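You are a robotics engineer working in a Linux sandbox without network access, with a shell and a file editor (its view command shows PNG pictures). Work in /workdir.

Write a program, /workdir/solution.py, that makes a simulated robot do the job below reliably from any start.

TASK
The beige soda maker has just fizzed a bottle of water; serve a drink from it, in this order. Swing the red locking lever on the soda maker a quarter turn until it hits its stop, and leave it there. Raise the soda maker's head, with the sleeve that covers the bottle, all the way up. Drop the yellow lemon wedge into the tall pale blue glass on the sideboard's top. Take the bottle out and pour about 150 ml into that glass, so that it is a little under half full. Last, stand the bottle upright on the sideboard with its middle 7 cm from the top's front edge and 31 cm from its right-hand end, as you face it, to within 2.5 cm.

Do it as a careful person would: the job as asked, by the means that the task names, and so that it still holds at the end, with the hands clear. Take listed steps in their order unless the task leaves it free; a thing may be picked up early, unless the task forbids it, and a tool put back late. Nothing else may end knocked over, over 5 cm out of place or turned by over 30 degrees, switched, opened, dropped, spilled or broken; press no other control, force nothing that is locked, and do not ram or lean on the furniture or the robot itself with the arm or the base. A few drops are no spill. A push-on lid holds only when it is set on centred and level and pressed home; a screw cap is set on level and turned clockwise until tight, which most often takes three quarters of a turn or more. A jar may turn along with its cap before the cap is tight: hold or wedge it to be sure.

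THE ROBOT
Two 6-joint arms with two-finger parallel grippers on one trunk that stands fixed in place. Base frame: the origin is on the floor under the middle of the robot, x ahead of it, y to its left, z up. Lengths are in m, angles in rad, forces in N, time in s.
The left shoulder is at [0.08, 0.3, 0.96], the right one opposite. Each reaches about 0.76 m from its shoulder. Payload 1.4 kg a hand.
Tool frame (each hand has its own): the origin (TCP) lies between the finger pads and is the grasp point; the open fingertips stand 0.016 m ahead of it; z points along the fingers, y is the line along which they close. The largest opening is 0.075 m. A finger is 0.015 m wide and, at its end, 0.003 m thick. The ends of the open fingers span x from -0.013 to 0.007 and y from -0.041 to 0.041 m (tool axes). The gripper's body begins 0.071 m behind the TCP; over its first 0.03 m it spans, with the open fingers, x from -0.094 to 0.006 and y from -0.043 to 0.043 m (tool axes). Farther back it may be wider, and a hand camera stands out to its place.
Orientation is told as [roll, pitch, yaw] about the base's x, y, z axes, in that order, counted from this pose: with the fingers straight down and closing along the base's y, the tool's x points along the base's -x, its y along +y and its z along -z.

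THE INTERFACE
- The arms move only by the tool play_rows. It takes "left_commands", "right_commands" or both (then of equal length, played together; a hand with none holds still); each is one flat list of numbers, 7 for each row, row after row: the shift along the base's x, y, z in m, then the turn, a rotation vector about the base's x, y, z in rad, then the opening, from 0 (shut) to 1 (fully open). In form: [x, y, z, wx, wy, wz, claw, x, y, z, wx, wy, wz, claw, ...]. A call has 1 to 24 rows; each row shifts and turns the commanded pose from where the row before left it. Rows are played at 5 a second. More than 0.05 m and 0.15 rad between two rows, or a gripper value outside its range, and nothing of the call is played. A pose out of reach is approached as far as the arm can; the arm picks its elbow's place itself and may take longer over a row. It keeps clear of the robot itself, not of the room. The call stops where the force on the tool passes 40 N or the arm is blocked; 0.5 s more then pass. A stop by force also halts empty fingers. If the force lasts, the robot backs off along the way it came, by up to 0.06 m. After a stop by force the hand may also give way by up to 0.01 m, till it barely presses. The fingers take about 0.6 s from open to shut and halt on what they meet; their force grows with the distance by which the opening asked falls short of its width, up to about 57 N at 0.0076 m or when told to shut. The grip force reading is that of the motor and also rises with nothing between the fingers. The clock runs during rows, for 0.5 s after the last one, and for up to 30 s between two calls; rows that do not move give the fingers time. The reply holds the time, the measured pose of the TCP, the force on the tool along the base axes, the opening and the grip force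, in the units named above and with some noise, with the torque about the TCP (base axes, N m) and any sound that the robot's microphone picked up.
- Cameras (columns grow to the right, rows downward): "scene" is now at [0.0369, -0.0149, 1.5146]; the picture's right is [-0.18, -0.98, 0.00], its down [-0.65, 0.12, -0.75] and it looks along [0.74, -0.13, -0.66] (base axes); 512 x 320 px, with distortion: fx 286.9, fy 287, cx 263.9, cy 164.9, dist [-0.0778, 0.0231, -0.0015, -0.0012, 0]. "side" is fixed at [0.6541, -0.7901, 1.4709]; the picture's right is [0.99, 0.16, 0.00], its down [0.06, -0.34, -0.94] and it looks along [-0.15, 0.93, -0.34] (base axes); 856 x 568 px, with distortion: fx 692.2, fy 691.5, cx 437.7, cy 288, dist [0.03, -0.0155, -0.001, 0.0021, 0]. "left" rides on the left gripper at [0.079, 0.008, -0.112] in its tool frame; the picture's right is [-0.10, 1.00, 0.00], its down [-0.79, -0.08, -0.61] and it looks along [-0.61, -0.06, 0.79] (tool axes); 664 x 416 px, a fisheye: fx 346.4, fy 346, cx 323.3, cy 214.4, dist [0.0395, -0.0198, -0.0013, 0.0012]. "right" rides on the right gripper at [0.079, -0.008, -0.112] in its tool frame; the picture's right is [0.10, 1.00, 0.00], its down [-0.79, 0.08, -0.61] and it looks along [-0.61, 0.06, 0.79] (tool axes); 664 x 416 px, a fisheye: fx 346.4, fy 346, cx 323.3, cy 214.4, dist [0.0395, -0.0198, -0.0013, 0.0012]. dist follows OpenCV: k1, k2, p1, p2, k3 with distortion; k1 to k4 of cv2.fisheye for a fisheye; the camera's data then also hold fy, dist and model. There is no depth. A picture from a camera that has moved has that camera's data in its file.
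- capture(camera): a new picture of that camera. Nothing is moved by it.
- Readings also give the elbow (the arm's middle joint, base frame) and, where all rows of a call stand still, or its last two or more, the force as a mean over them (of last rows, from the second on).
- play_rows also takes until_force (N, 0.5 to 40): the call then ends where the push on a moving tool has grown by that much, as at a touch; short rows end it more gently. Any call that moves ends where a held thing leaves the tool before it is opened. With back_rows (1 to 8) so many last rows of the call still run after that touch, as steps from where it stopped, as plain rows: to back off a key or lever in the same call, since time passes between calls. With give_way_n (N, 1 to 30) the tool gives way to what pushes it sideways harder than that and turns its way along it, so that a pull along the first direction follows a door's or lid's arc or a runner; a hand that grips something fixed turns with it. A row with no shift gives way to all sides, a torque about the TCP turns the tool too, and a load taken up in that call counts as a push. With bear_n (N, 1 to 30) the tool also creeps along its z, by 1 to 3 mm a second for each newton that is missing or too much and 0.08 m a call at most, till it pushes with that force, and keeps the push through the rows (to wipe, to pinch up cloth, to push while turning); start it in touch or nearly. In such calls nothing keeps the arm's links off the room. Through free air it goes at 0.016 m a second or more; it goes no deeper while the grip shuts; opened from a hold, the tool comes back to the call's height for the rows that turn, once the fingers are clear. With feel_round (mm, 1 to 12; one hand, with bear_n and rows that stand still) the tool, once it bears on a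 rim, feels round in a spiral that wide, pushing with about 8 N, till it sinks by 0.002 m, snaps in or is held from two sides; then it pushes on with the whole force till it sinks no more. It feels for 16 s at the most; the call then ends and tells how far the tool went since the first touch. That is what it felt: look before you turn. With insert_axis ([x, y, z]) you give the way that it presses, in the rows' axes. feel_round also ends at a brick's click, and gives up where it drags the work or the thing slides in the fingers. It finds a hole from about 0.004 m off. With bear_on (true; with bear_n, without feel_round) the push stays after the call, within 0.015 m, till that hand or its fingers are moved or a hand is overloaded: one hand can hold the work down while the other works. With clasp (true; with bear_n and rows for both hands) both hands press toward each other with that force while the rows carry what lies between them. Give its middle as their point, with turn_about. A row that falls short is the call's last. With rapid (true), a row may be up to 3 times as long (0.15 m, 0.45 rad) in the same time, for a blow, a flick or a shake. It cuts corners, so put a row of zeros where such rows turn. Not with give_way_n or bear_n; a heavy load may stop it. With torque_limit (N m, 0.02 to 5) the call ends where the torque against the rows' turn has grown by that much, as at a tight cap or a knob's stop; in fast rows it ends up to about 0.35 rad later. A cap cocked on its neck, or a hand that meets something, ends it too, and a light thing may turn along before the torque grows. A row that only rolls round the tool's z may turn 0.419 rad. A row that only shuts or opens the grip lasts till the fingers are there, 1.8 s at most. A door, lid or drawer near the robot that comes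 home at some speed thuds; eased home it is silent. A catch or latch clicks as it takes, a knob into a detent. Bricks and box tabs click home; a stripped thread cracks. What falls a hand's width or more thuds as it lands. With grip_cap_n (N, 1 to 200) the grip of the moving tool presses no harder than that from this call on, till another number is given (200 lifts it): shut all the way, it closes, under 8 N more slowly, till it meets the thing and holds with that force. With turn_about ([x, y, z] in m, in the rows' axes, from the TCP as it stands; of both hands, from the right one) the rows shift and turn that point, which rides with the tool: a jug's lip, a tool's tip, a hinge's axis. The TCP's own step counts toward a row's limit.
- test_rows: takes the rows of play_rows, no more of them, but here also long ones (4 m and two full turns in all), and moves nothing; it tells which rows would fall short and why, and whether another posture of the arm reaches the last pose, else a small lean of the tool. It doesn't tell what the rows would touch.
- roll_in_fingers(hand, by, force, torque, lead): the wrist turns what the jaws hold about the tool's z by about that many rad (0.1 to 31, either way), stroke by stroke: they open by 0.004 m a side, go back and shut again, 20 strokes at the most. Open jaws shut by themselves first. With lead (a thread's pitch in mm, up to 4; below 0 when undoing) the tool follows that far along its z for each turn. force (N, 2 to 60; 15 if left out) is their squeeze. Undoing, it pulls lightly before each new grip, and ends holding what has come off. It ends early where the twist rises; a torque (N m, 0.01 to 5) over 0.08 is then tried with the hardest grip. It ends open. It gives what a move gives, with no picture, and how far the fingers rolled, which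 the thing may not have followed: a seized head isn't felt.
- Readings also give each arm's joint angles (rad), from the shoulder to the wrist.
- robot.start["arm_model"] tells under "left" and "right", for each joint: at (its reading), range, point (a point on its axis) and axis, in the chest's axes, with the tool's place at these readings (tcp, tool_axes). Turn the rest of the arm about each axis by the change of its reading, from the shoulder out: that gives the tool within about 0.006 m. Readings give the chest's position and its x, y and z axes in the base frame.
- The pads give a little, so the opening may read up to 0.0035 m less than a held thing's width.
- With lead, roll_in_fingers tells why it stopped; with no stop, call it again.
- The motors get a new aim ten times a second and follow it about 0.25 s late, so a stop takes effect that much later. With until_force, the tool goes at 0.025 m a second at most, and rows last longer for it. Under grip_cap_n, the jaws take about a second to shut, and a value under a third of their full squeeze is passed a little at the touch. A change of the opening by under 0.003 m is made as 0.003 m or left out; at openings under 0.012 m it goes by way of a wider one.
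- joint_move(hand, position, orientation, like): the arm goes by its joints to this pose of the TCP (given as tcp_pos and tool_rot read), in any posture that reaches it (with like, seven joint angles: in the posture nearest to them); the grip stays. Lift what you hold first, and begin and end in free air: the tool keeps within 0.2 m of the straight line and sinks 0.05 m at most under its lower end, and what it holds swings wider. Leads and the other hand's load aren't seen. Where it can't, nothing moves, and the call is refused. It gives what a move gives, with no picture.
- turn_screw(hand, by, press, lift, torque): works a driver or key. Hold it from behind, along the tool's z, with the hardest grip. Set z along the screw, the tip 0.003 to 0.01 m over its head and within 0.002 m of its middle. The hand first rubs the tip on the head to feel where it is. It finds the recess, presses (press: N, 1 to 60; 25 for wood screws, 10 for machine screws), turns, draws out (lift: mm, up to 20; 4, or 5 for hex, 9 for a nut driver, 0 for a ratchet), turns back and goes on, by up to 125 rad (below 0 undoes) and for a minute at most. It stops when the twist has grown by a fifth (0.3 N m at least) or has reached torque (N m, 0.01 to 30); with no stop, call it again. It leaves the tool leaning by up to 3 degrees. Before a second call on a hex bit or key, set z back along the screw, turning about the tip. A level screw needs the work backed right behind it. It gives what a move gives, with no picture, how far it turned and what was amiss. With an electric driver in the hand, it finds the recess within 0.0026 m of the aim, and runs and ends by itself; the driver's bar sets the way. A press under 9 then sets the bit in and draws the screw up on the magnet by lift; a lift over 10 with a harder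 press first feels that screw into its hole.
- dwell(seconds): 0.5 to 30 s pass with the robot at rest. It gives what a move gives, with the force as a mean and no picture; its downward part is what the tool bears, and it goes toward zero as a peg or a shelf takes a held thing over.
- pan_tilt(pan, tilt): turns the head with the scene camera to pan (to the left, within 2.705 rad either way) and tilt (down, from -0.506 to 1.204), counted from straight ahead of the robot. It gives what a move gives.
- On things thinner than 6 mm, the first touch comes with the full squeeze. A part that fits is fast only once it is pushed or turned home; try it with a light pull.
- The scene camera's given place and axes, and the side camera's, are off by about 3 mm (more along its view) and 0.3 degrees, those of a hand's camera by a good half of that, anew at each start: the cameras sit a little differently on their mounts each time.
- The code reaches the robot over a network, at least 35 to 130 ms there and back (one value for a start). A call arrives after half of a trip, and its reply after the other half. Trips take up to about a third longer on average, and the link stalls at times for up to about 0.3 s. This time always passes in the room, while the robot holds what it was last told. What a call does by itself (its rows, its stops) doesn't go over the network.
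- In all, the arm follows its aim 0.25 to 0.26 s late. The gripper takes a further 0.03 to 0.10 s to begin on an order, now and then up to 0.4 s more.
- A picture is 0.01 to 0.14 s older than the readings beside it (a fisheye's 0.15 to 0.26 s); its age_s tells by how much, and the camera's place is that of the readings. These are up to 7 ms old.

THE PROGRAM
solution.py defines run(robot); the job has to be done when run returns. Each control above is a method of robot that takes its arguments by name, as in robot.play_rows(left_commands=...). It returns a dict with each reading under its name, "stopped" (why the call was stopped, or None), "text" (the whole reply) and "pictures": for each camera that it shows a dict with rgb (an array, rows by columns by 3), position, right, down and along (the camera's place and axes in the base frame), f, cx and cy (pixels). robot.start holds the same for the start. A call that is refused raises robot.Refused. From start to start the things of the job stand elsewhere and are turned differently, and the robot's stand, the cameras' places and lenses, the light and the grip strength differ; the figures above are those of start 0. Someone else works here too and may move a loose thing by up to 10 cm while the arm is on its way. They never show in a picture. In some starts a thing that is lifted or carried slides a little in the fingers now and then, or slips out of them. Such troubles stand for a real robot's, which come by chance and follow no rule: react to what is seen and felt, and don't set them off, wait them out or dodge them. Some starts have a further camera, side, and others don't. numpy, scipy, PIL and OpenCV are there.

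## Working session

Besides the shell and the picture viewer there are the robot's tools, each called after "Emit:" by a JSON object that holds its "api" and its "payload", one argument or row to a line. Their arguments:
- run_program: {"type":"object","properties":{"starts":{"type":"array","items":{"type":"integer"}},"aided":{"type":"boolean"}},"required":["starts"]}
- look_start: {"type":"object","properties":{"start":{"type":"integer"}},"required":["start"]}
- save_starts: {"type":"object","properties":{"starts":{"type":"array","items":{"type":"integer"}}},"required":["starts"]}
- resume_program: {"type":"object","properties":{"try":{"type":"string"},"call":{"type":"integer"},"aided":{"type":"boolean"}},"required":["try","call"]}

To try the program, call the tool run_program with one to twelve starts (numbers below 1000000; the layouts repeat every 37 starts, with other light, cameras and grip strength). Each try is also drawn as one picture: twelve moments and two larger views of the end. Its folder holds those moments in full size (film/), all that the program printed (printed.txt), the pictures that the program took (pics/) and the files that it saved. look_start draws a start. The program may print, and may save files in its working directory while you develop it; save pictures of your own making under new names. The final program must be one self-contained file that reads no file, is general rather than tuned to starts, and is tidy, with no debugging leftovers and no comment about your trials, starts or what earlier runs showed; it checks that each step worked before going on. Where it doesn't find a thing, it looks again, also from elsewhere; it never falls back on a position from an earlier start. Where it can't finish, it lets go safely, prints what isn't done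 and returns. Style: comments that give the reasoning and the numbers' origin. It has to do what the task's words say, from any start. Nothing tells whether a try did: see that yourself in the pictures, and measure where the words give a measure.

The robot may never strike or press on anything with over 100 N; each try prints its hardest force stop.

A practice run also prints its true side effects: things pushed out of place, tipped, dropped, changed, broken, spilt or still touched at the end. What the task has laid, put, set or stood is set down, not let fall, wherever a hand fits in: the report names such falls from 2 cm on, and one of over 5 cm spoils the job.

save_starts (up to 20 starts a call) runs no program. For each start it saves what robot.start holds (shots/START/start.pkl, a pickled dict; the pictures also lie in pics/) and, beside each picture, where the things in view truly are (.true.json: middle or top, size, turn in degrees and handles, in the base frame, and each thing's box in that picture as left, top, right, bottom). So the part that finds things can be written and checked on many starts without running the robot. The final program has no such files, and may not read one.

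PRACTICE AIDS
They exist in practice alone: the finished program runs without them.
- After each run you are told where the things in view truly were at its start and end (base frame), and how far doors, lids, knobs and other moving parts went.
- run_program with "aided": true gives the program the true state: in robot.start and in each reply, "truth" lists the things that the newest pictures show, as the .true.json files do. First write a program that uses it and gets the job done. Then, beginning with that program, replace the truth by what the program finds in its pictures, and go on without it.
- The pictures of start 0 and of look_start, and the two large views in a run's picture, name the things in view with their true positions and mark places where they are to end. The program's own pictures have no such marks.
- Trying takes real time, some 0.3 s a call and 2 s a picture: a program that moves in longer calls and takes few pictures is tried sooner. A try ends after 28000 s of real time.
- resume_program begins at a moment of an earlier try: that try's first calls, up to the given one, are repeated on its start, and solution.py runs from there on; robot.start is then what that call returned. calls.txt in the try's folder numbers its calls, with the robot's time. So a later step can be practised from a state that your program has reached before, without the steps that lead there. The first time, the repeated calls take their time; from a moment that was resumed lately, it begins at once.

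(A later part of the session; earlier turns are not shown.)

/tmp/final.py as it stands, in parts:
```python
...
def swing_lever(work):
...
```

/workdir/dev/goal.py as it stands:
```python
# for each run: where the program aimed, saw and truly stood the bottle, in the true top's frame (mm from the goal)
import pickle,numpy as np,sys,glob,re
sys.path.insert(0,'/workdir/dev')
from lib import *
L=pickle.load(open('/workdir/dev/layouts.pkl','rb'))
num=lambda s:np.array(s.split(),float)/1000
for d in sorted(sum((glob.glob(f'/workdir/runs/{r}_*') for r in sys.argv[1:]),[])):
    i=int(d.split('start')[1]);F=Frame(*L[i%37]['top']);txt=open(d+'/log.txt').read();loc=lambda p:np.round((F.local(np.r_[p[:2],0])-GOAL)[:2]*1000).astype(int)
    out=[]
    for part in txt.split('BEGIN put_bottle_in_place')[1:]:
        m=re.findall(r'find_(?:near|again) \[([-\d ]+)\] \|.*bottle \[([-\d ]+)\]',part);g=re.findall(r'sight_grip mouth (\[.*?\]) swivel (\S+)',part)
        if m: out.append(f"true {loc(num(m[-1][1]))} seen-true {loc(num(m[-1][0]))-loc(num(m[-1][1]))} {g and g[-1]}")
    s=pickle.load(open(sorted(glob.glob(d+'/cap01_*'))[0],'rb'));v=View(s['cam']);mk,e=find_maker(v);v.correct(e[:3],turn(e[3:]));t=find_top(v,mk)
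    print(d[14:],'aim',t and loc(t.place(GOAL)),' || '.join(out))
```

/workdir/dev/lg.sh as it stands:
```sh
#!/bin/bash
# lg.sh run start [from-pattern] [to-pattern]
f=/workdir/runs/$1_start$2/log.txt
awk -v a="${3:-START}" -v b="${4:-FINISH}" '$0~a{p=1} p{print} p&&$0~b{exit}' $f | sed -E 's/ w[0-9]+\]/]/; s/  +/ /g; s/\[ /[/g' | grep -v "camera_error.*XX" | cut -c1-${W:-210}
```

```bash
cd /workdir && W=200 bash dev/lg.sh 052 418 "BEGIN put" | head -60; python3 dev/goal.py 052
```

```text
[232 361s] BEGIN put_bottle_in_place
[232 361s] plan_stand r c0.00 room 54 spare 91 p [520 113 1078] az 42 pitch -5 wyaw -0 roll 0 gap 0.075 
[236 363s] camera_error score 0.84 n 338 shift [-1 0 -4] turn [0.1 -0.2 -0.3]
[236 363s] learn r cap 79 moved [-1 -1 -4] total [5 1 -11] [1. 3. 0.9] at [522 113 1113]
[237 363s] sight_grip mouth [0 0 -3] swivel 13.9 gap 0.0346 tilt 3
[239 367s] trim miss [-2 1 4] [0.6 -0.1 0.3] lead [2 1 4]
[240 367s] camera_error score 0.84 n 313 shift [1 0 0] turn [0.1 -0.4 0.2]
[240 367s] learn r cap 81 moved [0 0 1] total [5 1 -10] [1.2 2.6 1.1] at [524 113 1096]
[242 370s] set_gap 0.075 -> 0.0746 F 0.0 miss [-3 1 1]
[245 376s] find_near [533 115 860] | lever 90 pivot [720 92] lift 135 wedge [648 -145 876] glass [648 -136 925] bottle [525 117 975]
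[245 376s] END put_bottle_in_place | lever 90 pivot [720 92] lift 135 wedge [648 -145 876] glass [648 -136 925] bottle [525 117 975]
[245 376s] BEGIN put_bottle_in_place
[245 376s] plan_take r c0.13 room 160 spare 69 p [504 101 1080] az 42 pitch 8 wyaw 0 roll 0 gap 0.075 
[247 380s] camera_error score 0.84 n 335 shift [-2 -3 4] turn [0.2 0.1 0.3]
[247 380s] learn r cap 83 moved [-2 -3 4] total [3 0 -7] [0.9 2.3 2. ] at [446 47 1086]
[249 383s] trim miss [0 -1 1] [-0.1 -0.1 0.1] lead [0 0 2]
[250 383s] camera_error score 0.81 n 315 shift [1 1 -2] turn [-0.1 0.1 -0. ]
[250 383s] learn r cap 84 moved [1 1 -2] total [5 0 -8] [0.8 2.4 1.9] at [484 84 1078]
[252 386s] trim miss [0 0 1] [-0. -0.1 -0.2] lead [1 0 1]
[253 387s] set_gap 0.000 -> 0.0000 F 36.4 miss [-1 0 0]
[253 387s] TROUBLE put_bottle_in_place the fingers missed the bottle's neck | lever 90 pivot [720 92] lift 135 wedge [648 -145 876] glass [648 -136 925] bottle [526 117 975]
[256 393s] locate_maker [728 92 1185] -14.8 | lever 90 pivot [720 92] lift 135 wedge [648 -145 876] glass [648 -136 925] bottle [526 116 975]
[257 393s] camera_error score 0.74 n 254 shift [0 0 0] turn [0. 0. -0.]
[257 393s] fit_moving score 0.74 n 254 shift [0 0 1] turn [0. 0.1 -0. ] value 1.5667 +- 0.1036 part 0.93 0.75 | lever 90 pivot [720 92] lift 135 wedge [648 -145 876] glass [648 -136 925] bottle [526 1
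[258 393s] find_glass [472 100 0] true [648 -136 925]
[258 393s] locate_glass floor change 0.32
[259 393s] find_near [532 115 860] | lever 90 pivot [720 92] lift 135 wedge [648 -145 876] glass [648 -136 925] bottle [526 116 975]
[259 393s] BEGIN put_bottle_in_place
[259 393s] plan_take NONE
[259 393s] TROUBLE put_bottle_in_place no hand gets at the bottle | lever 90 pivot [720 92] lift 135 wedge [648 -145 876] glass [648 -136 925] bottle [526 116 975]
[260 393s] locate_maker [728 92 1185] -14.7 | lever 90 pivot [720 92] lift 135 wedge [648 -145 876] glass [648 -136 925] bottle [526 116 975]
[261 393s] camera_error score 0.73 n 255 shift [1 0 0] turn [-0. 0. 0.]
[261 393s] fit_moving score 0.74 n 255 shift [1 0 0] turn [-0. 0. 0.] value 1.5639 +- 0.1039 part 0.93 0.74 | lever 90 pivot [720 92] lift 135 wedge [648 -145 876] glass [648 -136 925] bottle [526 116
[262 393s] find_glass None true [648 -136 925]
[263 393s] find_glass None true [648 -136 925]
[265 398s] find_glass [472 105 0] true [648 -136 925]
[266 399s] locate_glass floor change 0.08
[267 399s] find_near [533 115 860] | lever 90 pivot [720 92] lift 135 wedge [648 -145 876] glass [648 -136 925] bottle [526 116 975]
[267 399s] BEGIN put_bottle_in_place
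[267 399s] plan_take NONE
[267 399s] TROUBLE put_bottle_in_place no hand gets at the bottle | lever 90 pivot [720 92] lift 135 wedge [648 -145 876] glass [648 -136 925] bottle [526 116 975]
[268 399s] locate_maker [728 92 1185] -14.8 | lever 90 pivot [720 92] lift 135 wedge [648 -145 876] glass [648 -136 925] bottle [526 116 975]
[269 399s] camera_error score 0.73 n 254 shift [0 0 0] turn [0. 0. 0.]
[269 399s] fit_moving score 0.73 n 254 shift [0 0 0] turn [0. 0. 0.] value 1.5661 +- 0.1037 part 0.94 0.73 | lever 90 pivot [720 92] lift 135 wedge [648 -145 876] glass [648 -136 925] bottle [526 116 
[270 399s] find_glass None true [648 -136 925]
[271 399s] find_glass None true [648 -136 925]
[273 402s] find_glass [472 105 0] true [648 -136 925]
[274 403s] locate_glass floor change 0.02
[275 403s] find_near [533 115 860] | lever 90 pivot [720 92] lift 135 wedge [648 -145 876] glass [648 -136 925] bottle [526 116 975]
[275 403s] BEGIN put_bottle_in_place
[275 403s] plan_take NONE
[275 403s] TROUBLE put_bottle_in_place no hand gets at the bottle | lever 90 pivot [720 92] lift 135 wedge [648 -145 876] glass [648 -136 925] bottle [526 116 975]
[276 403s] locate_maker [728 92 1185] -14.7 | lever 90 pivot [720 92] lift 135 wedge [648 -145 876] glass [648 -136 925] bottle [526 116 975]
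[277 403s] camera_error score 0.73 n 254 shift [0 0 0] turn [-0. 0. 0.]
[277 403s] fit_moving score 0.73 n 255 shift [0 0 0] turn [-0. 0. 0.] value 1.5625 +- 0.1034 part 0.95 0.74 | lever 90 pivot [720 92] lift 135 wedge [648 -145 876] glass [648 -136 925] bottle [526 116
[278 403s] find_glass None true [648 -136 925]
[279 403s] find_glass None true [648 -136 925]
[281 406s] find_glass [472 105 0] true [648 -136 925]
[282 407s] locate_glass floor change 0.03
[283 407s] find_near [533 115 860] | lever 90 pivot [720 92] lift 135 wedge [648 -145 876] glass [648 -136 925] bottle [526 116 975]
052_start409 aim [7 4] true [-5 -5] seen-true [10  6] ('[ 1  0 -5]', '3.1')
052_start410 aim [ 3 -1] true [-3  0] seen-true [4 0] ('[ 3  1 -5]', '4.4')
052_start411 aim [1 0] true [-10   3] seen-true [4 1] ('[ 1  1 -5]', '1.8')
052_start413 aim [4 2] 
052_start418 aim [ 7 -2] true [ 5 -3] seen-true [ 8 -2] ('[ 0  0 -3]', '13.9') || true [ 6 -4] seen-true [ 6 -1] [] || true [ 6 -4] seen-true [ 7 -1] [] || true [ 6 -4] seen-true [ 7 -1] [] || true [ 6 -4] seen-true [ 7 -1] []
052_start420 aim [-1 -7] true [-16   4] seen-true [ 2 -3] ('[  7   2 -10]', '16.2')
052_start422 aim [ 2 47] 
052_start423 aim [1 4] true [-8 -5] seen-true [0 4] ('[ 0  1 -1]', '6.2')
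052_start429 aim [3 4] true [0 4] seen-true [5 5] ('[-1  0 -4]', '1.4')
052_start434 aim [ 2 -1] true [-2 -1] seen-true [2 2] ('[-3  2 -2]', '1.5')
052_start436 aim [ 0 -1] true [ 3 -3] seen-true [2 0] ('[ 7 -1 -5]', '18.0')
052_start455 aim [ 0 -6] true [  4 -16] seen-true [ 0 -2] ('[ 8 -1 -2]', '13.3')
```

View /workdir/runs/052_start418/film.png

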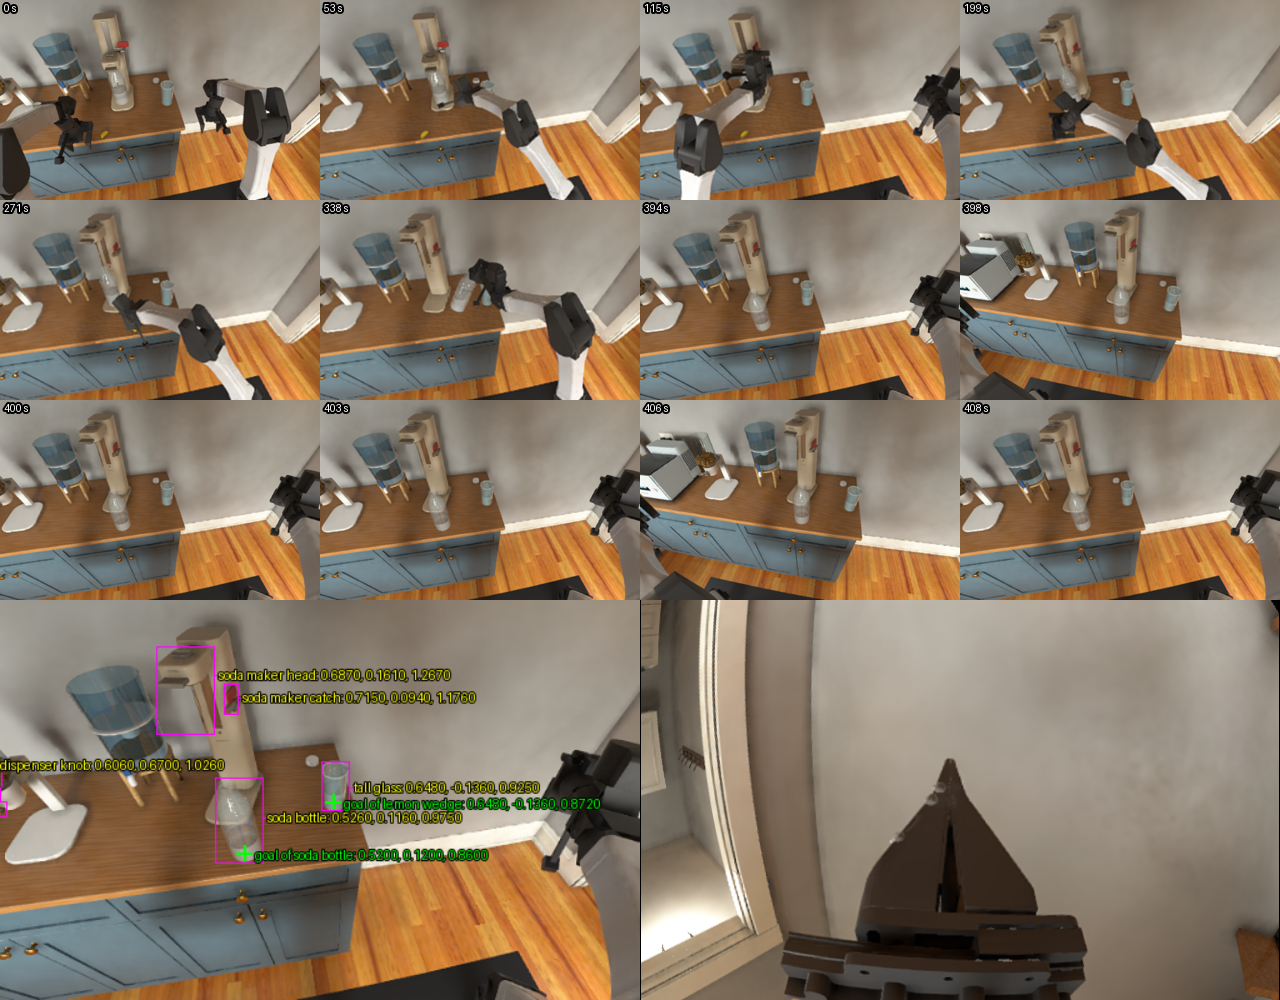

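```bash
cd /workdir && for s in 410 455 409 434; do echo "== $s"; W=185 bash dev/lg.sh 052 $s "BEGIN swing" "END squeeze" | grep -v "camera_error\|find_glass\|locate_glass" | cut -c1-185; done
```

```text
== 410
[4 0s] BEGIN swing_lever
[4 0s] plan_lever l c0.89 room 9 spare 30 p [670 60 1221] az -9 pitch 18 wyaw 20 roll 97 gap 0.075 F [2.3 2.5 2.6 2.6 2.7 2.9] end 62
[8 14s] learn l cap 5 moved [-7 0 3] total [-7 0 3] [-0.2 0.3 -0.3] at [589 71 1238]
[9 16s] trim miss [1 -1 2] [-0.1 -0.2 0.3] lead [0 0 0]
[10 16s] learn l cap 6 moved [1 2 0] total [-7 1 2] [0. 0.6 -0.8] at [642 66 1225]
[11 18s] trim miss [0 1 0] [-0.2 -0. 0.1] lead [0 0 0]
[14 23s] fit_moving score 0.82 n 284 shift [0 1 2] turn [0. 0.8 -0.7] value 1.2738 +- 0.0128 part 0.80 0.81 | lever 77 pivot [706 78] lift 0 wedge [507 403 867] glass [531 -95 925] bott
[14 23s] learn l cap 7 moved [-1 0 1] total [-7 1 3] [0. 1.4 -1.5] at [628 68 1235]
[14 23s] END swing_lever | lever 77 pivot [706 78] lift 0 wedge [507 403 867] glass [531 -95 925] bottle [656 136 989]
[14 23s] BEGIN swing_lever
[14 23s] plan_lever l c0.36 room 10 spare 28 p [689 104 1194] az -9 pitch -0 wyaw 9 roll -30 gap 0.000 F [3.1 3.1 3.2 3.2 3.2 3.6] end 90
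[16 32s] learn l cap 8 moved [10 3 -1] total [-3 3 1] [-0.4 -0.4 -0.2] at [621 119 1208]
[17 34s] trim miss [0 0 2] [-0. -0.2 0.1] lead [0 0 0]
[18 34s] learn l cap 9 moved [0 0 -1] total [-3 3 0] [-0.4 0.4 0.1] at [659 109 1197]
[21 38s] trim miss [0 0 -1] [0. 0. -0.1] lead [-1 0 0]
[24 44s] fit_moving score 0.67 n 489 shift [1 1 0] turn [0. -0.6 -0.3] value 1.5361 +- 0.0184 part 0.44 0.63 | lever 88 pivot [706 78] lift 0 wedge [507 403 867] glass [531 -95 925] bot
[24 44s] learn l cap 10 moved [0 0 1] total [-2 3 1] [-0.3 -0.2 -0.3] at [614 113 1209]
[24 44s] END swing_lever | lever 88 pivot [706 78] lift 0 wedge [507 403 867] glass [531 -95 925] bottle [656 136 989]
[24 44s] BEGIN squeeze_head
[24 44s] plan_squeeze l c0.64 room 5 spare 24 p [678 104 1140] az 15 pitch -0 wyaw 46 roll 90 gap 0.075 margin=0.005
[26 50s] learn l cap 11 moved [-5 -5 2] total [-5 -2 2] [-0.1 -0.4 0. ] at [528 59 1141]
[27 54s] trim miss [1 0 0] [-0.5 0.1 -0.1] lead [-1 0 0]
[28 54s] learn l cap 12 moved [1 2 -1] total [-4 -1 1] [-0.1 -0.4 0.1] at [649 99 1139]
[29 58s] trim miss [1 0 0] [-0.5 -0.3 0.3] lead [-1 0 0]
[30 60s] set_gap 0.000 -> 0.0414 F 29.3 miss [1 -1 -12]
[33 65s] set_gap 0.075 -> 0.0750 F 0.1 miss [0 -10 -6]
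[35 67s] fit_moving score 0.71 n 864 shift [0 -1 -4] turn [0.1 -0.6 -0.1] value 0.0162 +- 0.0003 part 0.50 0.66 | lever 88 pivot [706 78] lift 18 wedge [507 403 867] glass [531 -95 925]
[35 67s] learn l cap 13 moved [0 -2 -3] total [-4 -2 -2] [-0.1 -1. 0. ] at [611 76 1143]
[36 67s] fit_moving score 0.71 n 864 shift [0 0 0] turn [0. 0. -0.] value 1.4859 +- 0.0162 part 0.61 0.64 | lever 88 pivot [706 78] lift 18 wedge [507 403 867] glass [531 -95 925] bottl
[36 67s] learn l cap 14 moved [0 0 0] total [-4 -2 -2] [-0. -1. -0.] at [611 76 1143]
[36 67s] END squeeze_head | lever 88 pivot [706 78] lift 18 wedge [507 403 867] glass [531 -95 925] bottle [656 136 989]
== 455
[4 0s] BEGIN swing_lever
[4 0s] plan_lever l c1.54 room 5 spare 14 p [709 60 1221] az -19 pitch 18 wyaw 6 roll 77 gap 0.075 F [3.3 3.4 3.4 3.5 3.6 4. ] end 52
[8 25s] learn l cap 5 moved [-35 -1 25] total [-35 -1 25] [-1.6 -6. -0.8] at [586 92 1261]
[8 25s] TROUBLE swing_lever the left arm is shorter than it reads | lever 0 pivot [742 62] lift 0 wedge [481 210 867] glass [648 -136 925] bottle [692 120 989]
[11 32s] locate_maker [745 62 1185] -0.3 | lever 0 pivot [742 62] lift 0 wedge [481 210 867] glass [648 -136 925] bottle [692 120 989]
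[12 32s] fit_moving score 0.81 n 212 shift [0 0 0] turn [0. 0. -0.] value -0.0033 +- 0.1494 part 0.95 0.78 | lever 0 pivot [742 62] lift 0 wedge [481 210 867] glass [648 -136 925] bottl
[13 32s] BEGIN swing_lever
[13 32s] plan_lever NONE
[13 32s] plan_nudge r c0.69 room 9 spare 24 p [660 33 873] az 9 pitch -42 wyaw -15 roll 104 gap 0.000 
[15 50s] learn r cap 9 moved [-1 -7 -10] total [-1 -7 -10] [2.8 1.5 0.5] at [596 5 997]
[17 55s] learn r cap 10 moved [4 2 -3] total [5 -6 -13] [2.1 -0.2 -1.4] at [635 30 929]
[18 57s] trim miss [1 0 0] [0.1 0. -0. ] lead [0 0 0]
[21 60s] touch_down at [0 0 -9] miss [-2 -2 -8]
[25 72s] locate_maker [725 92 1185] -15.0 | lever 0 pivot [722 93] lift 0 wedge [481 210 867] glass [648 -136 925] bottle [690 162 989]
[26 72s] fit_moving score 0.86 n 212 shift [1 0 0] turn [0. 0. 0.] value -0.0113 +- 0.1381 part 0.92 0.84 | lever 0 pivot [722 93] lift 0 wedge [481 210 867] glass [648 -136 925] bottle
[27 72s] END swing_lever | lever 0 pivot [722 93] lift 0 wedge [481 210 867] glass [648 -136 925] bottle [690 162 989]
[27 72s] BEGIN swing_lever
[27 72s] plan_lever l c1.27 room 9 spare 13 p [680 85 1218] az -27 pitch 22 wyaw -5 roll 88 gap 0.075 F [2.4 2.5 2.6 2.6 2.6 2.7] end 52
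[29 97s] learn l cap 14 moved [-3 3 3] total [-38 -2 30] [-0.2 -5.5 -0.2] at [598 128 1236]
[31 100s] trim miss [-1 0 0] [0. 0.3 0.1] lead [0 0 3]
[32 100s] learn l cap 15 moved [0 3 -1] total [-40 1 28] [-0.3 -5.1 -1.6] at [655 101 1223]
[33 102s] trim miss [-1 0 0] [0. -0.1 -0.1] lead [0 0 3]
[36 107s] fit_moving score 0.80 n 291 shift [0 2 2] turn [0.1 0.8 -0.2] value 1.1150 +- 0.0130 part 0.70 0.76 | lever 69 pivot [722 93] lift 0 wedge [481 210 867] glass [648 -136 925] b
[36 107s] learn l cap 16 moved [0 2 1] total [-40 3 29] [-0.2 -4.3 -1.8] at [640 109 1237]
[36 107s] END swing_lever | lever 69 pivot [722 93] lift 0 wedge [481 210 867] glass [648 -136 925] bottle [690 162 989]
[36 107s] BEGIN swing_lever
[36 107s] plan_lever l c1.03 room 5 spare 10 p [701 82 1179] az -22 pitch 13 wyaw -3 roll 14 gap 0.075 F [2.7 2.7 3.2 3.3 3.4 3.4] end 90
[38 131s] learn l cap 17 moved [8 -1 2] total [-27 0 32] [-0.7 -5.7 -1.2] at [619 117 1206]
[39 134s] trim miss [0 0 0] [0.3 0.2 -0.2] lead [0 0 3]
[40 134s] learn l cap 18 moved [-5 -1 -7] total [-31 -2 24] [-1.6 -4.7 -1.6] at [670 93 1178]
[41 136s] trim miss [0 1 0] [0.2 -0. -0. ] lead [0 0 3]
[44 141s] fit_moving score 0.74 n 425 shift [5 -1 2] turn [1. -1.7 1.2] value 1.5496 +- 0.0120 part 0.67 0.77 | lever 89 pivot [722 92] lift 0 wedge [481 210 867] glass [648 -136 925] b
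[44 141s] learn l cap 19 moved [4 -1 3] total [-27 -2 28] [-0.5 -6.4 -0.4] at [631 105 1200]
[44 141s] END swing_lever | lever 89 pivot [722 92] lift 0 wedge [481 210 867] glass [648 -136 925] bottle [689 161 989]
[44 141s] BEGIN squeeze_head
[44 141s] plan_squeeze l c0.85 room 5 spare 13 p [701 123 1140] az -0 pitch -0 wyaw 25 roll 90 gap 0.075 margin=0.005
[46 147s] learn l cap 20 moved [-5 -8 1] total [-28 -5 24] [-2. -5. -0.6] at [546 115 1139]
[47 150s] trim miss [0 0 1] [-0.1 0.4 0. ] lead [0 0 3]
[48 150s] learn l cap 21 moved [2 9 -1] total [-28 -4 24] [-1.1 -5.3 -0.1] at [673 132 1138]
[49 154s] trim miss [0 1 1] [0. 0.3 -0. ] lead [0 0 3]
[50 155s] set_gap 0.000 -> 0.0562 F 18.3 miss [0 0 -5]
[53 159s] set_gap 0.075 -> 0.0749 F 0.0 miss [0 -2 -4]
[55 162s] fit_moving score 0.72 n 822 shift [2 -4 -2] turn [-0.2 -0.7 -0.6] value 0.0162 +- 0.0003 part 0.59 0.70 | lever 89 pivot [722 92] lift 18 wedge [481 210 867] glass [648 -136 9
[55 162s] learn l cap 22 moved [1 -5 -1] total [-26 -7 23] [-1.7 -5.9 -0.6] at [632 109 1148]
[56 162s] fit_moving score 0.72 n 823 shift [-1 1 -1] turn [0.1 0.1 -0. ] value 1.5161 +- 0.0158 part 0.68 0.74 | lever 89 pivot [722 92] lift 18 wedge [481 210 867] glass [648 -136 925
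[56 162s] learn l cap 23 moved [-1 0 -1] total [-27 -6 22] [-1.6 -5.7 -0.7] at [631 109 1147]
[56 162s] END squeeze_head | lever 89 pivot [722 92] lift 18 wedge [481 210 867] glass [648 -136 925] bottle [689 161 989]
== 409
[4 0s] BEGIN swing_lever
[4 0s] plan_lever l c0.88 room 8 spare 23 p [685 68 1190] az -8 pitch 9 wyaw 16 roll 3 gap 0.000 F [2.3 2.4 2.4 2.4 2.5 2.8] end 62
[8 12s] TROUBLE swing_lever the left hand can't make out the maker | lever 0 pivot [706 82] lift 0 wedge [528 373 867] glass [543 -53 925] bottle [656 140 989]
[11 18s] locate_maker [713 88 1185] 0.5 | lever 0 pivot [706 82] lift 0 wedge [528 373 867] glass [543 -53 925] bottle [656 140 989]
[12 18s] fit_moving score 0.82 n 291 shift [0 0 2] turn [-0.1 0.1 0. ] value 0.0270 +- 0.1380 part 0.91 0.77 | lever 0 pivot [706 82] lift 0 wedge [528 373 867] glass [543 -53 925] bott
[13 18s] BEGIN swing_lever
[13 18s] plan_lever l c0.89 room 10 spare 29 p [674 67 1221] az -8 pitch 18 wyaw 20 roll 97 gap 0.075 F [2.3 2.5 2.6 2.6 2.7 2.9] end 62
[15 27s] learn l cap 9 moved [7 -3 -6] total [7 -3 -6] [5.4 1.8 2.9] at [607 73 1232]
[16 29s] trim miss [-1 0 1] [0. -0.1 -0.1] lead [0 0 0]
[17 29s] learn l cap 10 moved [-1 1 2] total [7 -1 -5] [5.4 1.9 2.8] at [646 72 1227]
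[18 31s] trim miss [0 0 0] [-0.2 -0.1 0. ] lead [0 0 0]
[21 35s] fit_moving score 0.77 n 266 shift [1 1 0] turn [-0.1 0.8 -0.7] value 1.1814 +- 0.0129 part 0.79 0.76 | lever 71 pivot [706 82] lift 0 wedge [528 373 867] glass [543 -53 925] bo
[21 35s] learn l cap 11 moved [0 0 -1] total [7 -1 -6] [5.4 2.6 2.1] at [633 73 1231]
[21 35s] END swing_lever | lever 71 pivot [706 82] lift 0 wedge [528 373 867] glass [543 -53 925] bottle [656 140 989]
[21 35s] BEGIN swing_lever
[21 35s] plan_lever l c0.36 room 9 spare 32 p [696 115 1194] az -28 pitch -0 wyaw -13 roll 30 gap 0.000 F [3.5 3.4 3.4 3.3 3.2 3.2] end 90
[23 41s] learn l cap 12 moved [7 1 3] total [12 5 -7] [4.6 -0. 1.2] at [614 162 1215]
[24 44s] trim miss [-1 -1 1] [-0.3 0.1 0.1] lead [0 0 0]
[25 44s] learn l cap 13 moved [0 -4 -2] total [12 2 -10] [4.8 -0.1 1.9] at [670 127 1196]
[29 48s] trim miss [-1 0 -2] [-0.1 0.6 -0. ] lead [-1 0 4]
[32 54s] fit_moving score 0.71 n 531 shift [1 3 1] turn [0. 0.1 -0.7] value 1.4751 +- 0.0195 part 0.80 0.77 | lever 90 pivot [706 82] lift 0 wedge [528 373 867] glass [543 -53 925] bott
[32 54s] learn l cap 14 moved [0 2 1] total [12 4 -9] [4.7 0. 1.2] at [625 148 1213]
[32 54s] TROUBLE swing_lever the lever didn't go far enough | lever 90 pivot [706 82] lift 0 wedge [528 373 867] glass [543 -53 925] bottle [656 140 989]
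[35 60s] locate_maker [714 88 1185] 0.4 | lever 90 pivot [706 82] lift 0 wedge [528 373 867] glass [543 -53 925] bottle [656 140 989]
[36 60s] fit_moving score 0.82 n 283 shift [0 0 2] turn [-0.1 0.1 0. ] value 1.5741 +- 0.0919 part 0.79 0.76 | lever 90 pivot [706 82] lift 0 wedge [528 373 867] glass [543 -53 925] bot
[37 60s] BEGIN swing_lever
[37 60s] plan_lever l c0.31 room 10 spare 35 p [691 110 1194] az -8 pitch -0 wyaw 9 roll -30 gap 0.000 F [3.2 3.2 3.2 3.2 3.2 3.2] end 90
[39 68s] learn l cap 18 moved [0 -1 0] total [10 3 -12] [5.2 1.1 1.7] at [612 118 1211]
[41 71s] trim miss [0 1 -1] [-0.1 0.3 0.2] lead [-1 0 1]
[42 71s] learn l cap 19 moved [1 0 -1] total [11 3 -13] [5.2 1.8 2.2] at [663 113 1200]
[43 74s] trim miss [-1 0 0] [-0. 0.2 0.1] lead [-1 0 1]
[46 79s] fit_moving score 0.73 n 506 shift [0 1 -2] turn [0.2 -0.8 -0.6] value 1.4847 +- 0.0149 part 0.62 0.52 | lever 90 pivot [706 82] lift 0 wedge [528 373 867] glass [543 -53 925] b
[46 79s] learn l cap 20 moved [0 0 0] total [11 3 -13] [5.3 0.9 1.7] at [617 117 1208]
[46 79s] TROUBLE swing_lever the lever didn't go far enough | lever 90 pivot [706 82] lift 0 wedge [528 373 867] glass [543 -53 925] bottle [656 140 989]
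[49 85s] locate_maker [713 88 1185] 0.4 | lever 90 pivot [706 82] lift 0 wedge [528 373 867] glass [543 -53 925] bottle [656 140 989]
[50 85s] fit_moving score 0.81 n 283 shift [0 0 2] turn [-0.1 0.1 0. ] value 1.5675 +- 0.0919 part 0.77 0.74 | lever 90 pivot [706 82] lift 0 wedge [528 373 867] glass [543 -53 925] bot
[51 85s] BEGIN swing_lever
[51 85s] plan_lever l c0.37 room 9 spare 40 p [690 107 1190] az 22 pitch -0 wyaw 47 roll -90 gap 0.000 F [2.6 2.6 3.1 3. 3. 3. ] end 90
[53 94s] learn l cap 24 moved [-2 4 -1] total [6 2 -15] [6.2 2.6 0.9] at [615 80 1204]
[54 97s] trim miss [-1 0 1] [0.1 0.2 -0.1] lead [-1 0 1]
[55 97s] learn l cap 25 moved [0 0 0] total [7 3 -15] [6.3 2.9 1.1] at [663 97 1196]
[59 102s] trim miss [0 -1 -2] [0.3 0.1 0. ] lead [-2 1 4]
[62 107s] fit_moving score 0.75 n 854 shift [-1 4 0] turn [-0.3 0. -1. ] value 1.5697 +- 0.0171 part 0.86 0.70 | lever 90 pivot [706 80] lift 0 wedge [528 373 867] glass [543 -53 925] b
[62 107s] learn l cap 26 moved [1 3 0] total [7 5 -15] [6.1 2.8 0.2] at [622 82 1207]
[62 107s] END swing_lever | lever 90 pivot [706 80] lift 0 wedge [528 373 867] glass [543 -53 925] bottle [655 137 989]
[62 107s] BEGIN squeeze_head
[62 107s] plan_squeeze l c0.60 room 5 spare 28 p [682 111 1140] az 15 pitch -0 wyaw 46 roll 90 gap 0.075 margin=0.005
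[65 116s] learn l cap 27 moved [-5 2 2] total [2 6 -3] [6.3 2.5 0.3] at [532 75 1143]
[67 121s] trim miss [-1 1 0] [0.1 0.3 0.1] lead [0 -1 0]
[68 121s] learn l cap 28 moved [3 -4 4] total [5 3 0] [5.6 2.5 0.6] at [656 98 1144]
[71 126s] trim miss [0 -1 0] [0. 0. -0.1] lead [-1 -1 0]
[72 127s] set_gap 0.000 -> 0.0554 F 17.0 miss [1 -1 -9]
[75 131s] set_gap 0.075 -> 0.0749 F 0.1 miss [2 -3 -8]
[77 133s] fit_moving score 0.67 n 865 shift [0 0 -8] turn [0.4 -0.4 0. ] value 0.0158 +- 0.0003 part 0.42 0.63 | lever 90 pivot [706 80] lift 18 wedge [528 373 867] glass [543 -53 925] 
[77 133s] learn l cap 29 moved [0 0 -8] total [5 2 -7] [6.1 2. 0.6] at [615 84 1139]
[78 133s] fit_moving score 0.69 n 861 shift [0 0 1] turn [-0. 0. -0.] value 1.5128 +- 0.0169 part 0.64 0.61 | lever 90 pivot [706 80] lift 18 wedge [528 373 867] glass [543 -53 925] bot
[78 133s] learn l cap 30 moved [0 0 0] total [5 2 -7] [6.1 2.1 0.6] at [615 84 1140]
[78 133s] END squeeze_head | lever 90 pivot [706 80] lift 18 wedge [528 373 867] glass [543 -53 925] bottle [655 137 989]
== 434
[4 0s] BEGIN swing_lever
[4 0s] plan_lever l c1.38 room 6 spare 14 p [718 96 1218] az -15 pitch 22 wyaw 7 roll 93 gap 0.075 F [2.4 2.5 2.6 2.6 2.6 2.8] end 52
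[8 26s] learn l cap 5 moved [6 -5 -6] total [6 -5 -6] [2.3 1.6 1.3] at [617 121 1234]
[9 28s] trim miss [-1 2 2] [-0. -0.2 0.1] lead [0 0 0]
[10 28s] learn l cap 6 moved [2 0 -1] total [8 -5 -7] [2.6 1.6 1.5] at [694 101 1221]
[11 31s] trim miss [0 0 1] [-0.2 0.1 0.2] lead [0 0 0]
[14 35s] fit_moving score 0.65 n 322 shift [-5 4 7] turn [0.5 2.6 -1. ] value 1.0097 +- 0.0130 part 0.68 0.45 | lever 54 pivot [757 112] lift 0 wedge [517 205 867] glass [552 -40 925] b
[14 35s] learn l cap 7 moved [-5 3 3] total [3 -2 -5] [3.1 4.1 0.4] at [672 112 1232]
[14 35s] END swing_lever | lever 54 pivot [757 112] lift 0 wedge [517 205 867] glass [552 -40 925] bottle [707 170 989]
[14 35s] BEGIN swing_lever
[14 35s] plan_lever l c0.72 room 6 spare 19 p [733 98 1190] az -15 pitch 9 wyaw 2 roll 0 gap 0.075 F [3.1 3.2 3.4 3.6 3.8 3.9] end 90
[16 41s] learn l cap 8 moved [12 -4 -3] total [9 -3 -11] [2.2 1.2 1.5] at [670 112 1202]
[17 43s] trim miss [-1 1 2] [0.3 -0.1 -0.1] lead [0 0 0]
[18 43s] learn l cap 9 moved [0 2 2] total [9 -1 -9] [1.5 0.8 1.6] at [705 106 1197]
[19 46s] trim miss [-1 1 0] [0.1 -0.1 0.2] lead [0 0 0]
[22 51s] fit_moving score 0.68 n 421 shift [-2 0 -2] turn [0.4 0.6 -0.8] value 1.4875 +- 0.0138 part 0.53 0.73 | lever 88 pivot [757 112] lift 0 wedge [517 205 867] glass [552 -40 925] 
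[22 51s] learn l cap 10 moved [-1 -1 -3] total [7 -2 -11] [2. 1.4 0.7] at [657 111 1202]
[22 51s] TROUBLE swing_lever the lever didn't go far enough | lever 88 pivot [757 112] lift 0 wedge [517 205 867] glass [552 -40 925] bottle [707 170 989]
[25 58s] locate_maker [761 113 1185] 0.8 | lever 88 pivot [757 112] lift 0 wedge [517 205 867] glass [552 -40 925] bottle [707 170 989]
[26 58s] fit_moving score 0.81 n 243 shift [0 0 1] turn [0. 0. 0.] value 1.4916 +- 0.1087 part 0.81 0.73 | lever 88 pivot [757 112] lift 0 wedge [517 205 867] glass [552 -40 925] bottle
[27 58s] BEGIN swing_lever
[27 58s] plan_lever l c0.59 room 7 spare 21 p [737 131 1190] az 15 pitch -0 wyaw 34 roll -90 gap 0.000 F [3. 3. 3. 3. 3. 3.1] end 90
[29 65s] learn l cap 14 moved [1 -2 0] total [7 -6 -12] [2.9 1.3 0.7] at [660 109 1205]
[30 68s] trim miss [0 1 0] [-0.2 -0.3 -0.2] lead [0 0 0]
[31 68s] learn l cap 15 moved [0 1 -1] total [7 -5 -13] [2.7 1.1 0.8] at [707 124 1195]
[33 71s] trim miss [-1 0 0] [0.3 -0. 0. ] lead [0 1 1]
[36 76s] fit_moving score 0.71 n 807 shift [1 -2 1] turn [0. 0.4 0.3] value 1.5651 +- 0.0167 part 0.77 0.59 | lever 90 pivot [757 112] lift 0 wedge [517 205 867] glass [552 -40 925] bot
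[36 76s] learn l cap 16 moved [1 -2 0] total [7 -7 -13] [2.8 1.6 1.1] at [669 109 1205]
[36 76s] END swing_lever | lever 90 pivot [757 112] lift 0 wedge [517 205 867] glass [552 -40 925] bottle [707 170 989]
[36 76s] BEGIN squeeze_head
[36 76s] plan_squeeze l c0.99 room 3 spare 27 p [734 133 1140] az 1 pitch -0 wyaw 24 roll 90 gap 0.075 margin=0.003
[39 86s] learn l cap 17 moved [-2 3 2] total [4 -4 -6] [2.7 1.3 1.1] at [583 135 1144]
[40 90s] trim miss [-1 -1 1] [0.2 0.2 0.7] lead [0 1 1]
[43 93s] TROUBLE squeeze_head something holds the left hand back | lever 90 pivot [763 107] lift 0 wedge [517 205 867] glass [552 -40 925] bottle [710 163 989]
[46 100s] locate_maker [765 109 1185] 2.8 | lever 90 pivot [761 108] lift 0 wedge [517 205 867] glass [552 -40 925] bottle [709 164 989]
[47 100s] fit_moving score 0.78 n 244 shift [0 0 1] turn [-0. 0. 0.] value 1.5611 +- 0.1042 part 0.79 0.69 | lever 90 pivot [761 108] lift 0 wedge [517 205 867] glass [552 -40 925] bott
[48 100s] BEGIN squeeze_head
[48 100s] plan_squeeze l c1.39 room 3 spare 16 p [738 128 1140] az 3 pitch -0 wyaw 26 roll 90 gap 0.075 margin=0.003
[50 107s] learn l cap 22 moved [0 0 0] total [4 -4 -6] [2.7 1.3 1. ] at [592 127 1141]
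[53 112s] trim miss [0 3 1] [-0. 0. 0.2] lead [-3 -2 0]
[54 112s] learn l cap 23 moved [1 1 -2] total [5 -3 -8] [2.5 1.9 0.9] at [709 125 1137]
[58 118s] trim miss [1 3 1] [-0.1 -0.3 -0.1] lead [1 6 4]
[59 120s] set_gap 0.000 -> 0.0416 F 10.4 miss [1 3 -10]
[62 126s] set_gap 0.075 -> 0.0750 F 0.1 miss [1 -6 -4]
[64 128s] fit_moving score 0.62 n 882 shift [0 4 -1] turn [-0. -0.5 -0.9] value 0.0173 +- 0.0003 part 0.46 0.70 | lever 90 pivot [763 107] lift 18 wedge [517 205 867] glass [552 -40 925
[64 128s] learn l cap 24 moved [-2 2 0] total [3 -1 -8] [2.5 1.3 0.1] at [672 125 1150]
[65 128s] fit_moving score 0.62 n 880 shift [0 0 0] turn [0. 0. -0.] value 1.4810 +- 0.0273 part 0.66 0.71 | lever 90 pivot [763 107] lift 18 wedge [517 205 867] glass [552 -40 925] bot
[65 128s] learn l cap 25 moved [0 0 0] total [3 -1 -8] [2.6 1.4 0.1] at [672 125 1150]
[65 128s] END squeeze_head | lever 90 pivot [763 107] lift 18 wedge [517 205 867] glass [552 -40 925] bottle [710 162 989]
```

```bash
cd /workdir && python3 - <<'E'
import glob,re
for f in sorted(glob.glob('runs/0[45]*/log.txt')):
    if int(f[5:8])<42: continue
    plan=None;first=None;val=None
    for l in open(f):
        if 'plan_lever' in l and 'NONE' not in l: plan=re.sub(r'\s+',' ',l.split('plan_lever')[1]).strip(); 
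        if 'BEGIN swing' in l: plan=None;val=None
        if plan and 'fit_moving' in l:
            m=re.search(r'value ([-\d.]+) \+- ([\d.]+)',l); val=(round(float(m[1])*57.3,1),round(float(m[2])*57.3,1))
        m=re.search(r'(END|TROUBLE) swing_lever.*lever (\d+) pivot',l)
        if m and plan and plan.endswith('end 90') and val:
            p=re.search(r'^(\w).*p \[(.*?)\] az (\S+) pitch (\S+) wyaw \S+ roll (\S+) gap (\S+) F \[(.*?)\]',plan)
            F=p[7].split()
            print(f[5:-8],p[1],'z',p[2].split()[2],'az',p[3],'pi',p[4],'ro',p[5],'g',p[6],'F',F[0],F[-1],'->',m[2],'seen',val); plan=None
E
```

```text
042_start10 r z 1188 az 2 pi -0 ro -90 g 0.000 F 2. 3. -> 90 seen (92.2, 2.9)
042_start13 l z 1184 az 5 pi 10 ro 4 g 0.075 F 2.7 3.1 -> 55 seen (55.5, 1.2)
042_start14 r z 1197 az 24 pi 26 ro 36 g 0.075 F 2.2 2.5 -> 90 seen (88.7, 0.8)
042_start20 r z 1187 az -22 pi -0 ro -30 g 0.000 F 2. 3.6 -> 87 seen (88.6, 1.1)
042_start26 l z 1184 az 12 pi 10 ro 7 g 0.075 F 2.6 2.9 -> 0 seen (-1.3, 2.4)
042_start26 l z 1167 az -29 pi -0 ro 30 g 0.075 F 3.6 3.1 -> 90 seen (0.0, 9.0)
042_start26 l z 1186 az -29 pi -0 ro -0 g 0.000 F 3.4 3.6 -> 90 seen (14.9, 9.0)
042_start26 l z 1227 az 1 pi -0 ro -90 g 0.075 F 3.1 3.5 -> 90 seen (89.2, 0.9)
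042_start3 l z 1186 az -14 pi -0 ro 0 g 0.075 F 3.2 4.1 -> 90 seen (89.0, 0.9)
042_start33 r z 1187 az 20 pi -0 ro 60 g 0.000 F 2. 2.4 -> 90 seen (90.8, 1.3)
042_start7 r z 1187 az 20 pi -0 ro 60 g 0.000 F 2. 2.4 -> 90 seen (91.9, 1.3)
043_start13 l z 1190 az -15 pi 9 ro 0 g 0.075 F 3.4 3.9 -> 90 seen (88.9, 0.8)
043_start18 l z 1190 az -7 pi 9 ro 3 g 0.075 F 3. 3.7 -> 90 seen (90.3, 0.8)
043_start2 l z 1194 az -28 pi -0 ro 30 g 0.000 F 3.5 3.2 -> 90 seen (84.8, 1.2)
043_start26 l z 1190 az 2 pi 9 ro 4 g 0.000 F 3. 3.2 -> 90 seen (89.4, 0.8)
043_start27 l z 1190 az -15 pi 9 ro 0 g 0.075 F 3. 3.9 -> 90 seen (89.3, 0.8)
043_start3 l z 1194 az -29 pi -0 ro 30 g 0.000 F 3.5 3.2 -> 87 seen (81.0, 1.1)
043_start3 l z 1194 az -9 pi -0 ro -30 g 0.000 F 3.2 3.6 -> 90 seen (86.3, 1.2)
043_start36 l z 1194 az -6 pi -0 ro -30 g 0.000 F 3. 3.2 -> 90 seen (90.2, 0.9)
043_start9 l z 1194 az -8 pi -0 ro -30 g 0.000 F 3. 3.2 -> 86 seen (87.2, 0.9)
044_start12 r z 1190 az 18 pi -0 ro 90 g 0.000 F 2. 2.6 -> 90 seen (89.3, 1.2)
044_start17 r z 1188 az 29 pi 18 ro -26 g 0.000 F 2. 2.6 -> 90 seen (92.8, 1.0)
044_start19 l z 1194 az -10 pi -0 ro -30 g 0.000 F 3. 3.5 -> 61 seen (61.0, 0.9)
044_start19 l z 1194 az -30 pi -0 ro 30 g 0.000 F 3.7 3.1 -> 80 seen (74.2, 1.0)
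044_start19 l z 1193 az 10 pi -0 ro -60 g 0.000 F 3. 3.1 -> 90 seen (89.7, 0.9)
044_start21 r z 1193 az 20 pi -0 ro 60 g 0.000 F 2. 2.4 -> 90 seen (90.1, 1.3)
044_start27 l z 1190 az -15 pi 9 ro 0 g 0.075 F 3. 3.9 -> 90 seen (89.4, 0.8)
044_start28 r z 1202 az 28 pi 27 ro 30 g 0.075 F 2.8 3.3 -> 90 seen (91.1, 0.7)
044_start3 l z 1194 az -29 pi -0 ro 30 g 0.000 F 3.5 3.2 -> 86 seen (80.6, 1.1)
044_start3 l z 1194 az -9 pi -0 ro -30 g 0.000 F 3.2 3.6 -> 90 seen (87.6, 0.9)
044_start34 r z 1193 az 21 pi -0 ro 60 g 0.000 F 2. 2.4 -> 32 seen (24.5, 2.1)
044_start34 r z 1190 az 21 pi -0 ro -90 g 0.000 F 2. 2.6 -> 90 seen (89.2, 5.7)
044_start5 r z 1186 az 25 pi 27 ro 32 g 0.000 F 2.1 2.6 -> 90 seen (90.8, 0.6)
044_start8 r z 1193 az 20 pi -0 ro 60 g 0.000 F 2. 2.4 -> 90 seen (90.1, 1.4)
045_start19 l z 1194 az -10 pi -0 ro -30 g 0.000 F 3. 3.5 -> 90 seen (87.9, 0.9)
045_start25 r z 1193 az 8 pi -0 ro -60 g 0.000 F 2. 2.6 -> 90 seen (93.6, 3.8)
045_start27 l z 1190 az -15 pi 9 ro 0 g 0.075 F 3. 3.9 -> 90 seen (88.8, 0.8)
045_start8 r z 1193 az 20 pi -0 ro 60 g 0.000 F 2. 2.4 -> 23 seen (22.4, 1.8)
045_start8 r z 1193 az 20 pi -0 ro -60 g 0.000 F 2. 2.4 -> 90 seen (88.4, 6.8)
050_start374 r z 1188 az 22 pi 18 ro 31 g 0.000 F 2. 2.9 -> 90 seen (89.2, 0.7)
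050_start376 r z 1202 az 26 pi 27 ro 30 g 0.075 F 2.2 2.5 -> 90 seen (89.6, 0.6)
050_start385 r z 1186 az 27 pi 27 ro 32 g 0.000 F 2. 2.6 -> 90 seen (90.0, 0.6)
050_start386 r z 1188 az 23 pi 18 ro 31 g 0.000 F 2. 2.8 -> 90 seen (90.0, 0.7)
050_start392 r z 1188 az 31 pi 18 ro -26 g 0.000 F 2. 2.5 -> 90 seen (93.8, 1.0)
050_start394 r z 1193 az 25 pi -0 ro 60 g 0.000 F 2. 2.4 -> 26 seen (24.5, 1.7)
050_start394 r z 1193 az 25 pi -0 ro -60 g 0.000 F 2. 2.4 -> 71 seen (60.6, 2.1)
050_start394 r z 1193 az 25 pi -0 ro 0 g 0.000 F 2.3 2.4 -> 90 seen (92.3, 2.3)
050_start399 r z 1202 az 27 pi 27 ro 30 g 0.075 F 2.2 2.5 -> 90 seen (90.4, 0.7)
050_start400 r z 1188 az 30 pi 18 ro -26 g 0.000 F 2. 2.6 -> 90 seen (89.3, 1.0)
050_start401 r z 1202 az 28 pi 27 ro 30 g 0.075 F 2.2 2.5 -> 90 seen (91.3, 0.7)
050_start402 r z 1186 az 25 pi 27 ro 32 g 0.000 F 2.1 2.6 -> 90 seen (90.1, 0.6)
050_start405 r z 1193 az 19 pi -0 ro 60 g 0.000 F 2. 2.4 -> 90 seen (89.3, 1.3)
051_start11 l z 1171 az -17 pi 9 ro 31 g 0.075 F 2.9 2.9 -> 90 seen (89.4, 0.8)
051_start381 l z 1170 az -22 pi 13 ro 29 g 0.075 F 2.9 3.3 -> 90 seen (89.0, 1.2)
052_start409 l z 1194 az -28 pi -0 ro 30 g 0.000 F 3.5 3.2 -> 90 seen (84.5, 1.1)
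052_start409 l z 1194 az -8 pi -0 ro -30 g 0.000 F 3.2 3.2 -> 90 seen (85.1, 0.9)
052_start409 l z 1190 az 22 pi -0 ro -90 g 0.000 F 2.6 3. -> 90 seen (89.9, 1.0)
052_start410 l z 1194 az -9 pi -0 ro -30 g 0.000 F 3.1 3.6 -> 88 seen (88.0, 1.1)
052_start411 r z 1188 az 32 pi 18 ro -26 g 0.000 F 2. 2.5 -> 90 seen (91.4, 1.1)
052_start413 r z 1202 az 27 pi 27 ro 30 g 0.075 F 2.2 2.5 -> 90 seen (89.5, 0.7)
052_start418 l z 1171 az -17 pi 9 ro 31 g 0.075 F 2.9 2.9 -> 90 seen (89.2, 0.8)
052_start420 l z 1179 az -10 pi 13 ro 17 g 0.075 F 2.8 3.5 -> 90 seen (88.8, 0.9)
052_start423 r z 1188 az 23 pi 18 ro 31 g 0.000 F 2. 2.8 -> 90 seen (89.6, 0.7)
052_start429 r z 1188 az 31 pi 18 ro -26 g 0.000 F 2. 2.5 -> 90 seen (91.5, 1.1)
052_start434 l z 1190 az -15 pi 9 ro 0 g 0.075 F 3.1 3.9 -> 88 seen (85.2, 0.8)
052_start434 l z 1190 az 15 pi -0 ro -90 g 0.000 F 3. 3.1 -> 90 seen (89.7, 1.0)
052_start436 r z 1202 az 27 pi 27 ro 30 g 0.075 F 2.2 2.5 -> 90 seen (88.9, 0.7)
052_start455 l z 1179 az -22 pi 13 ro 14 g 0.075 F 2.7 3.4 -> 89 seen (88.8, 0.7)
```

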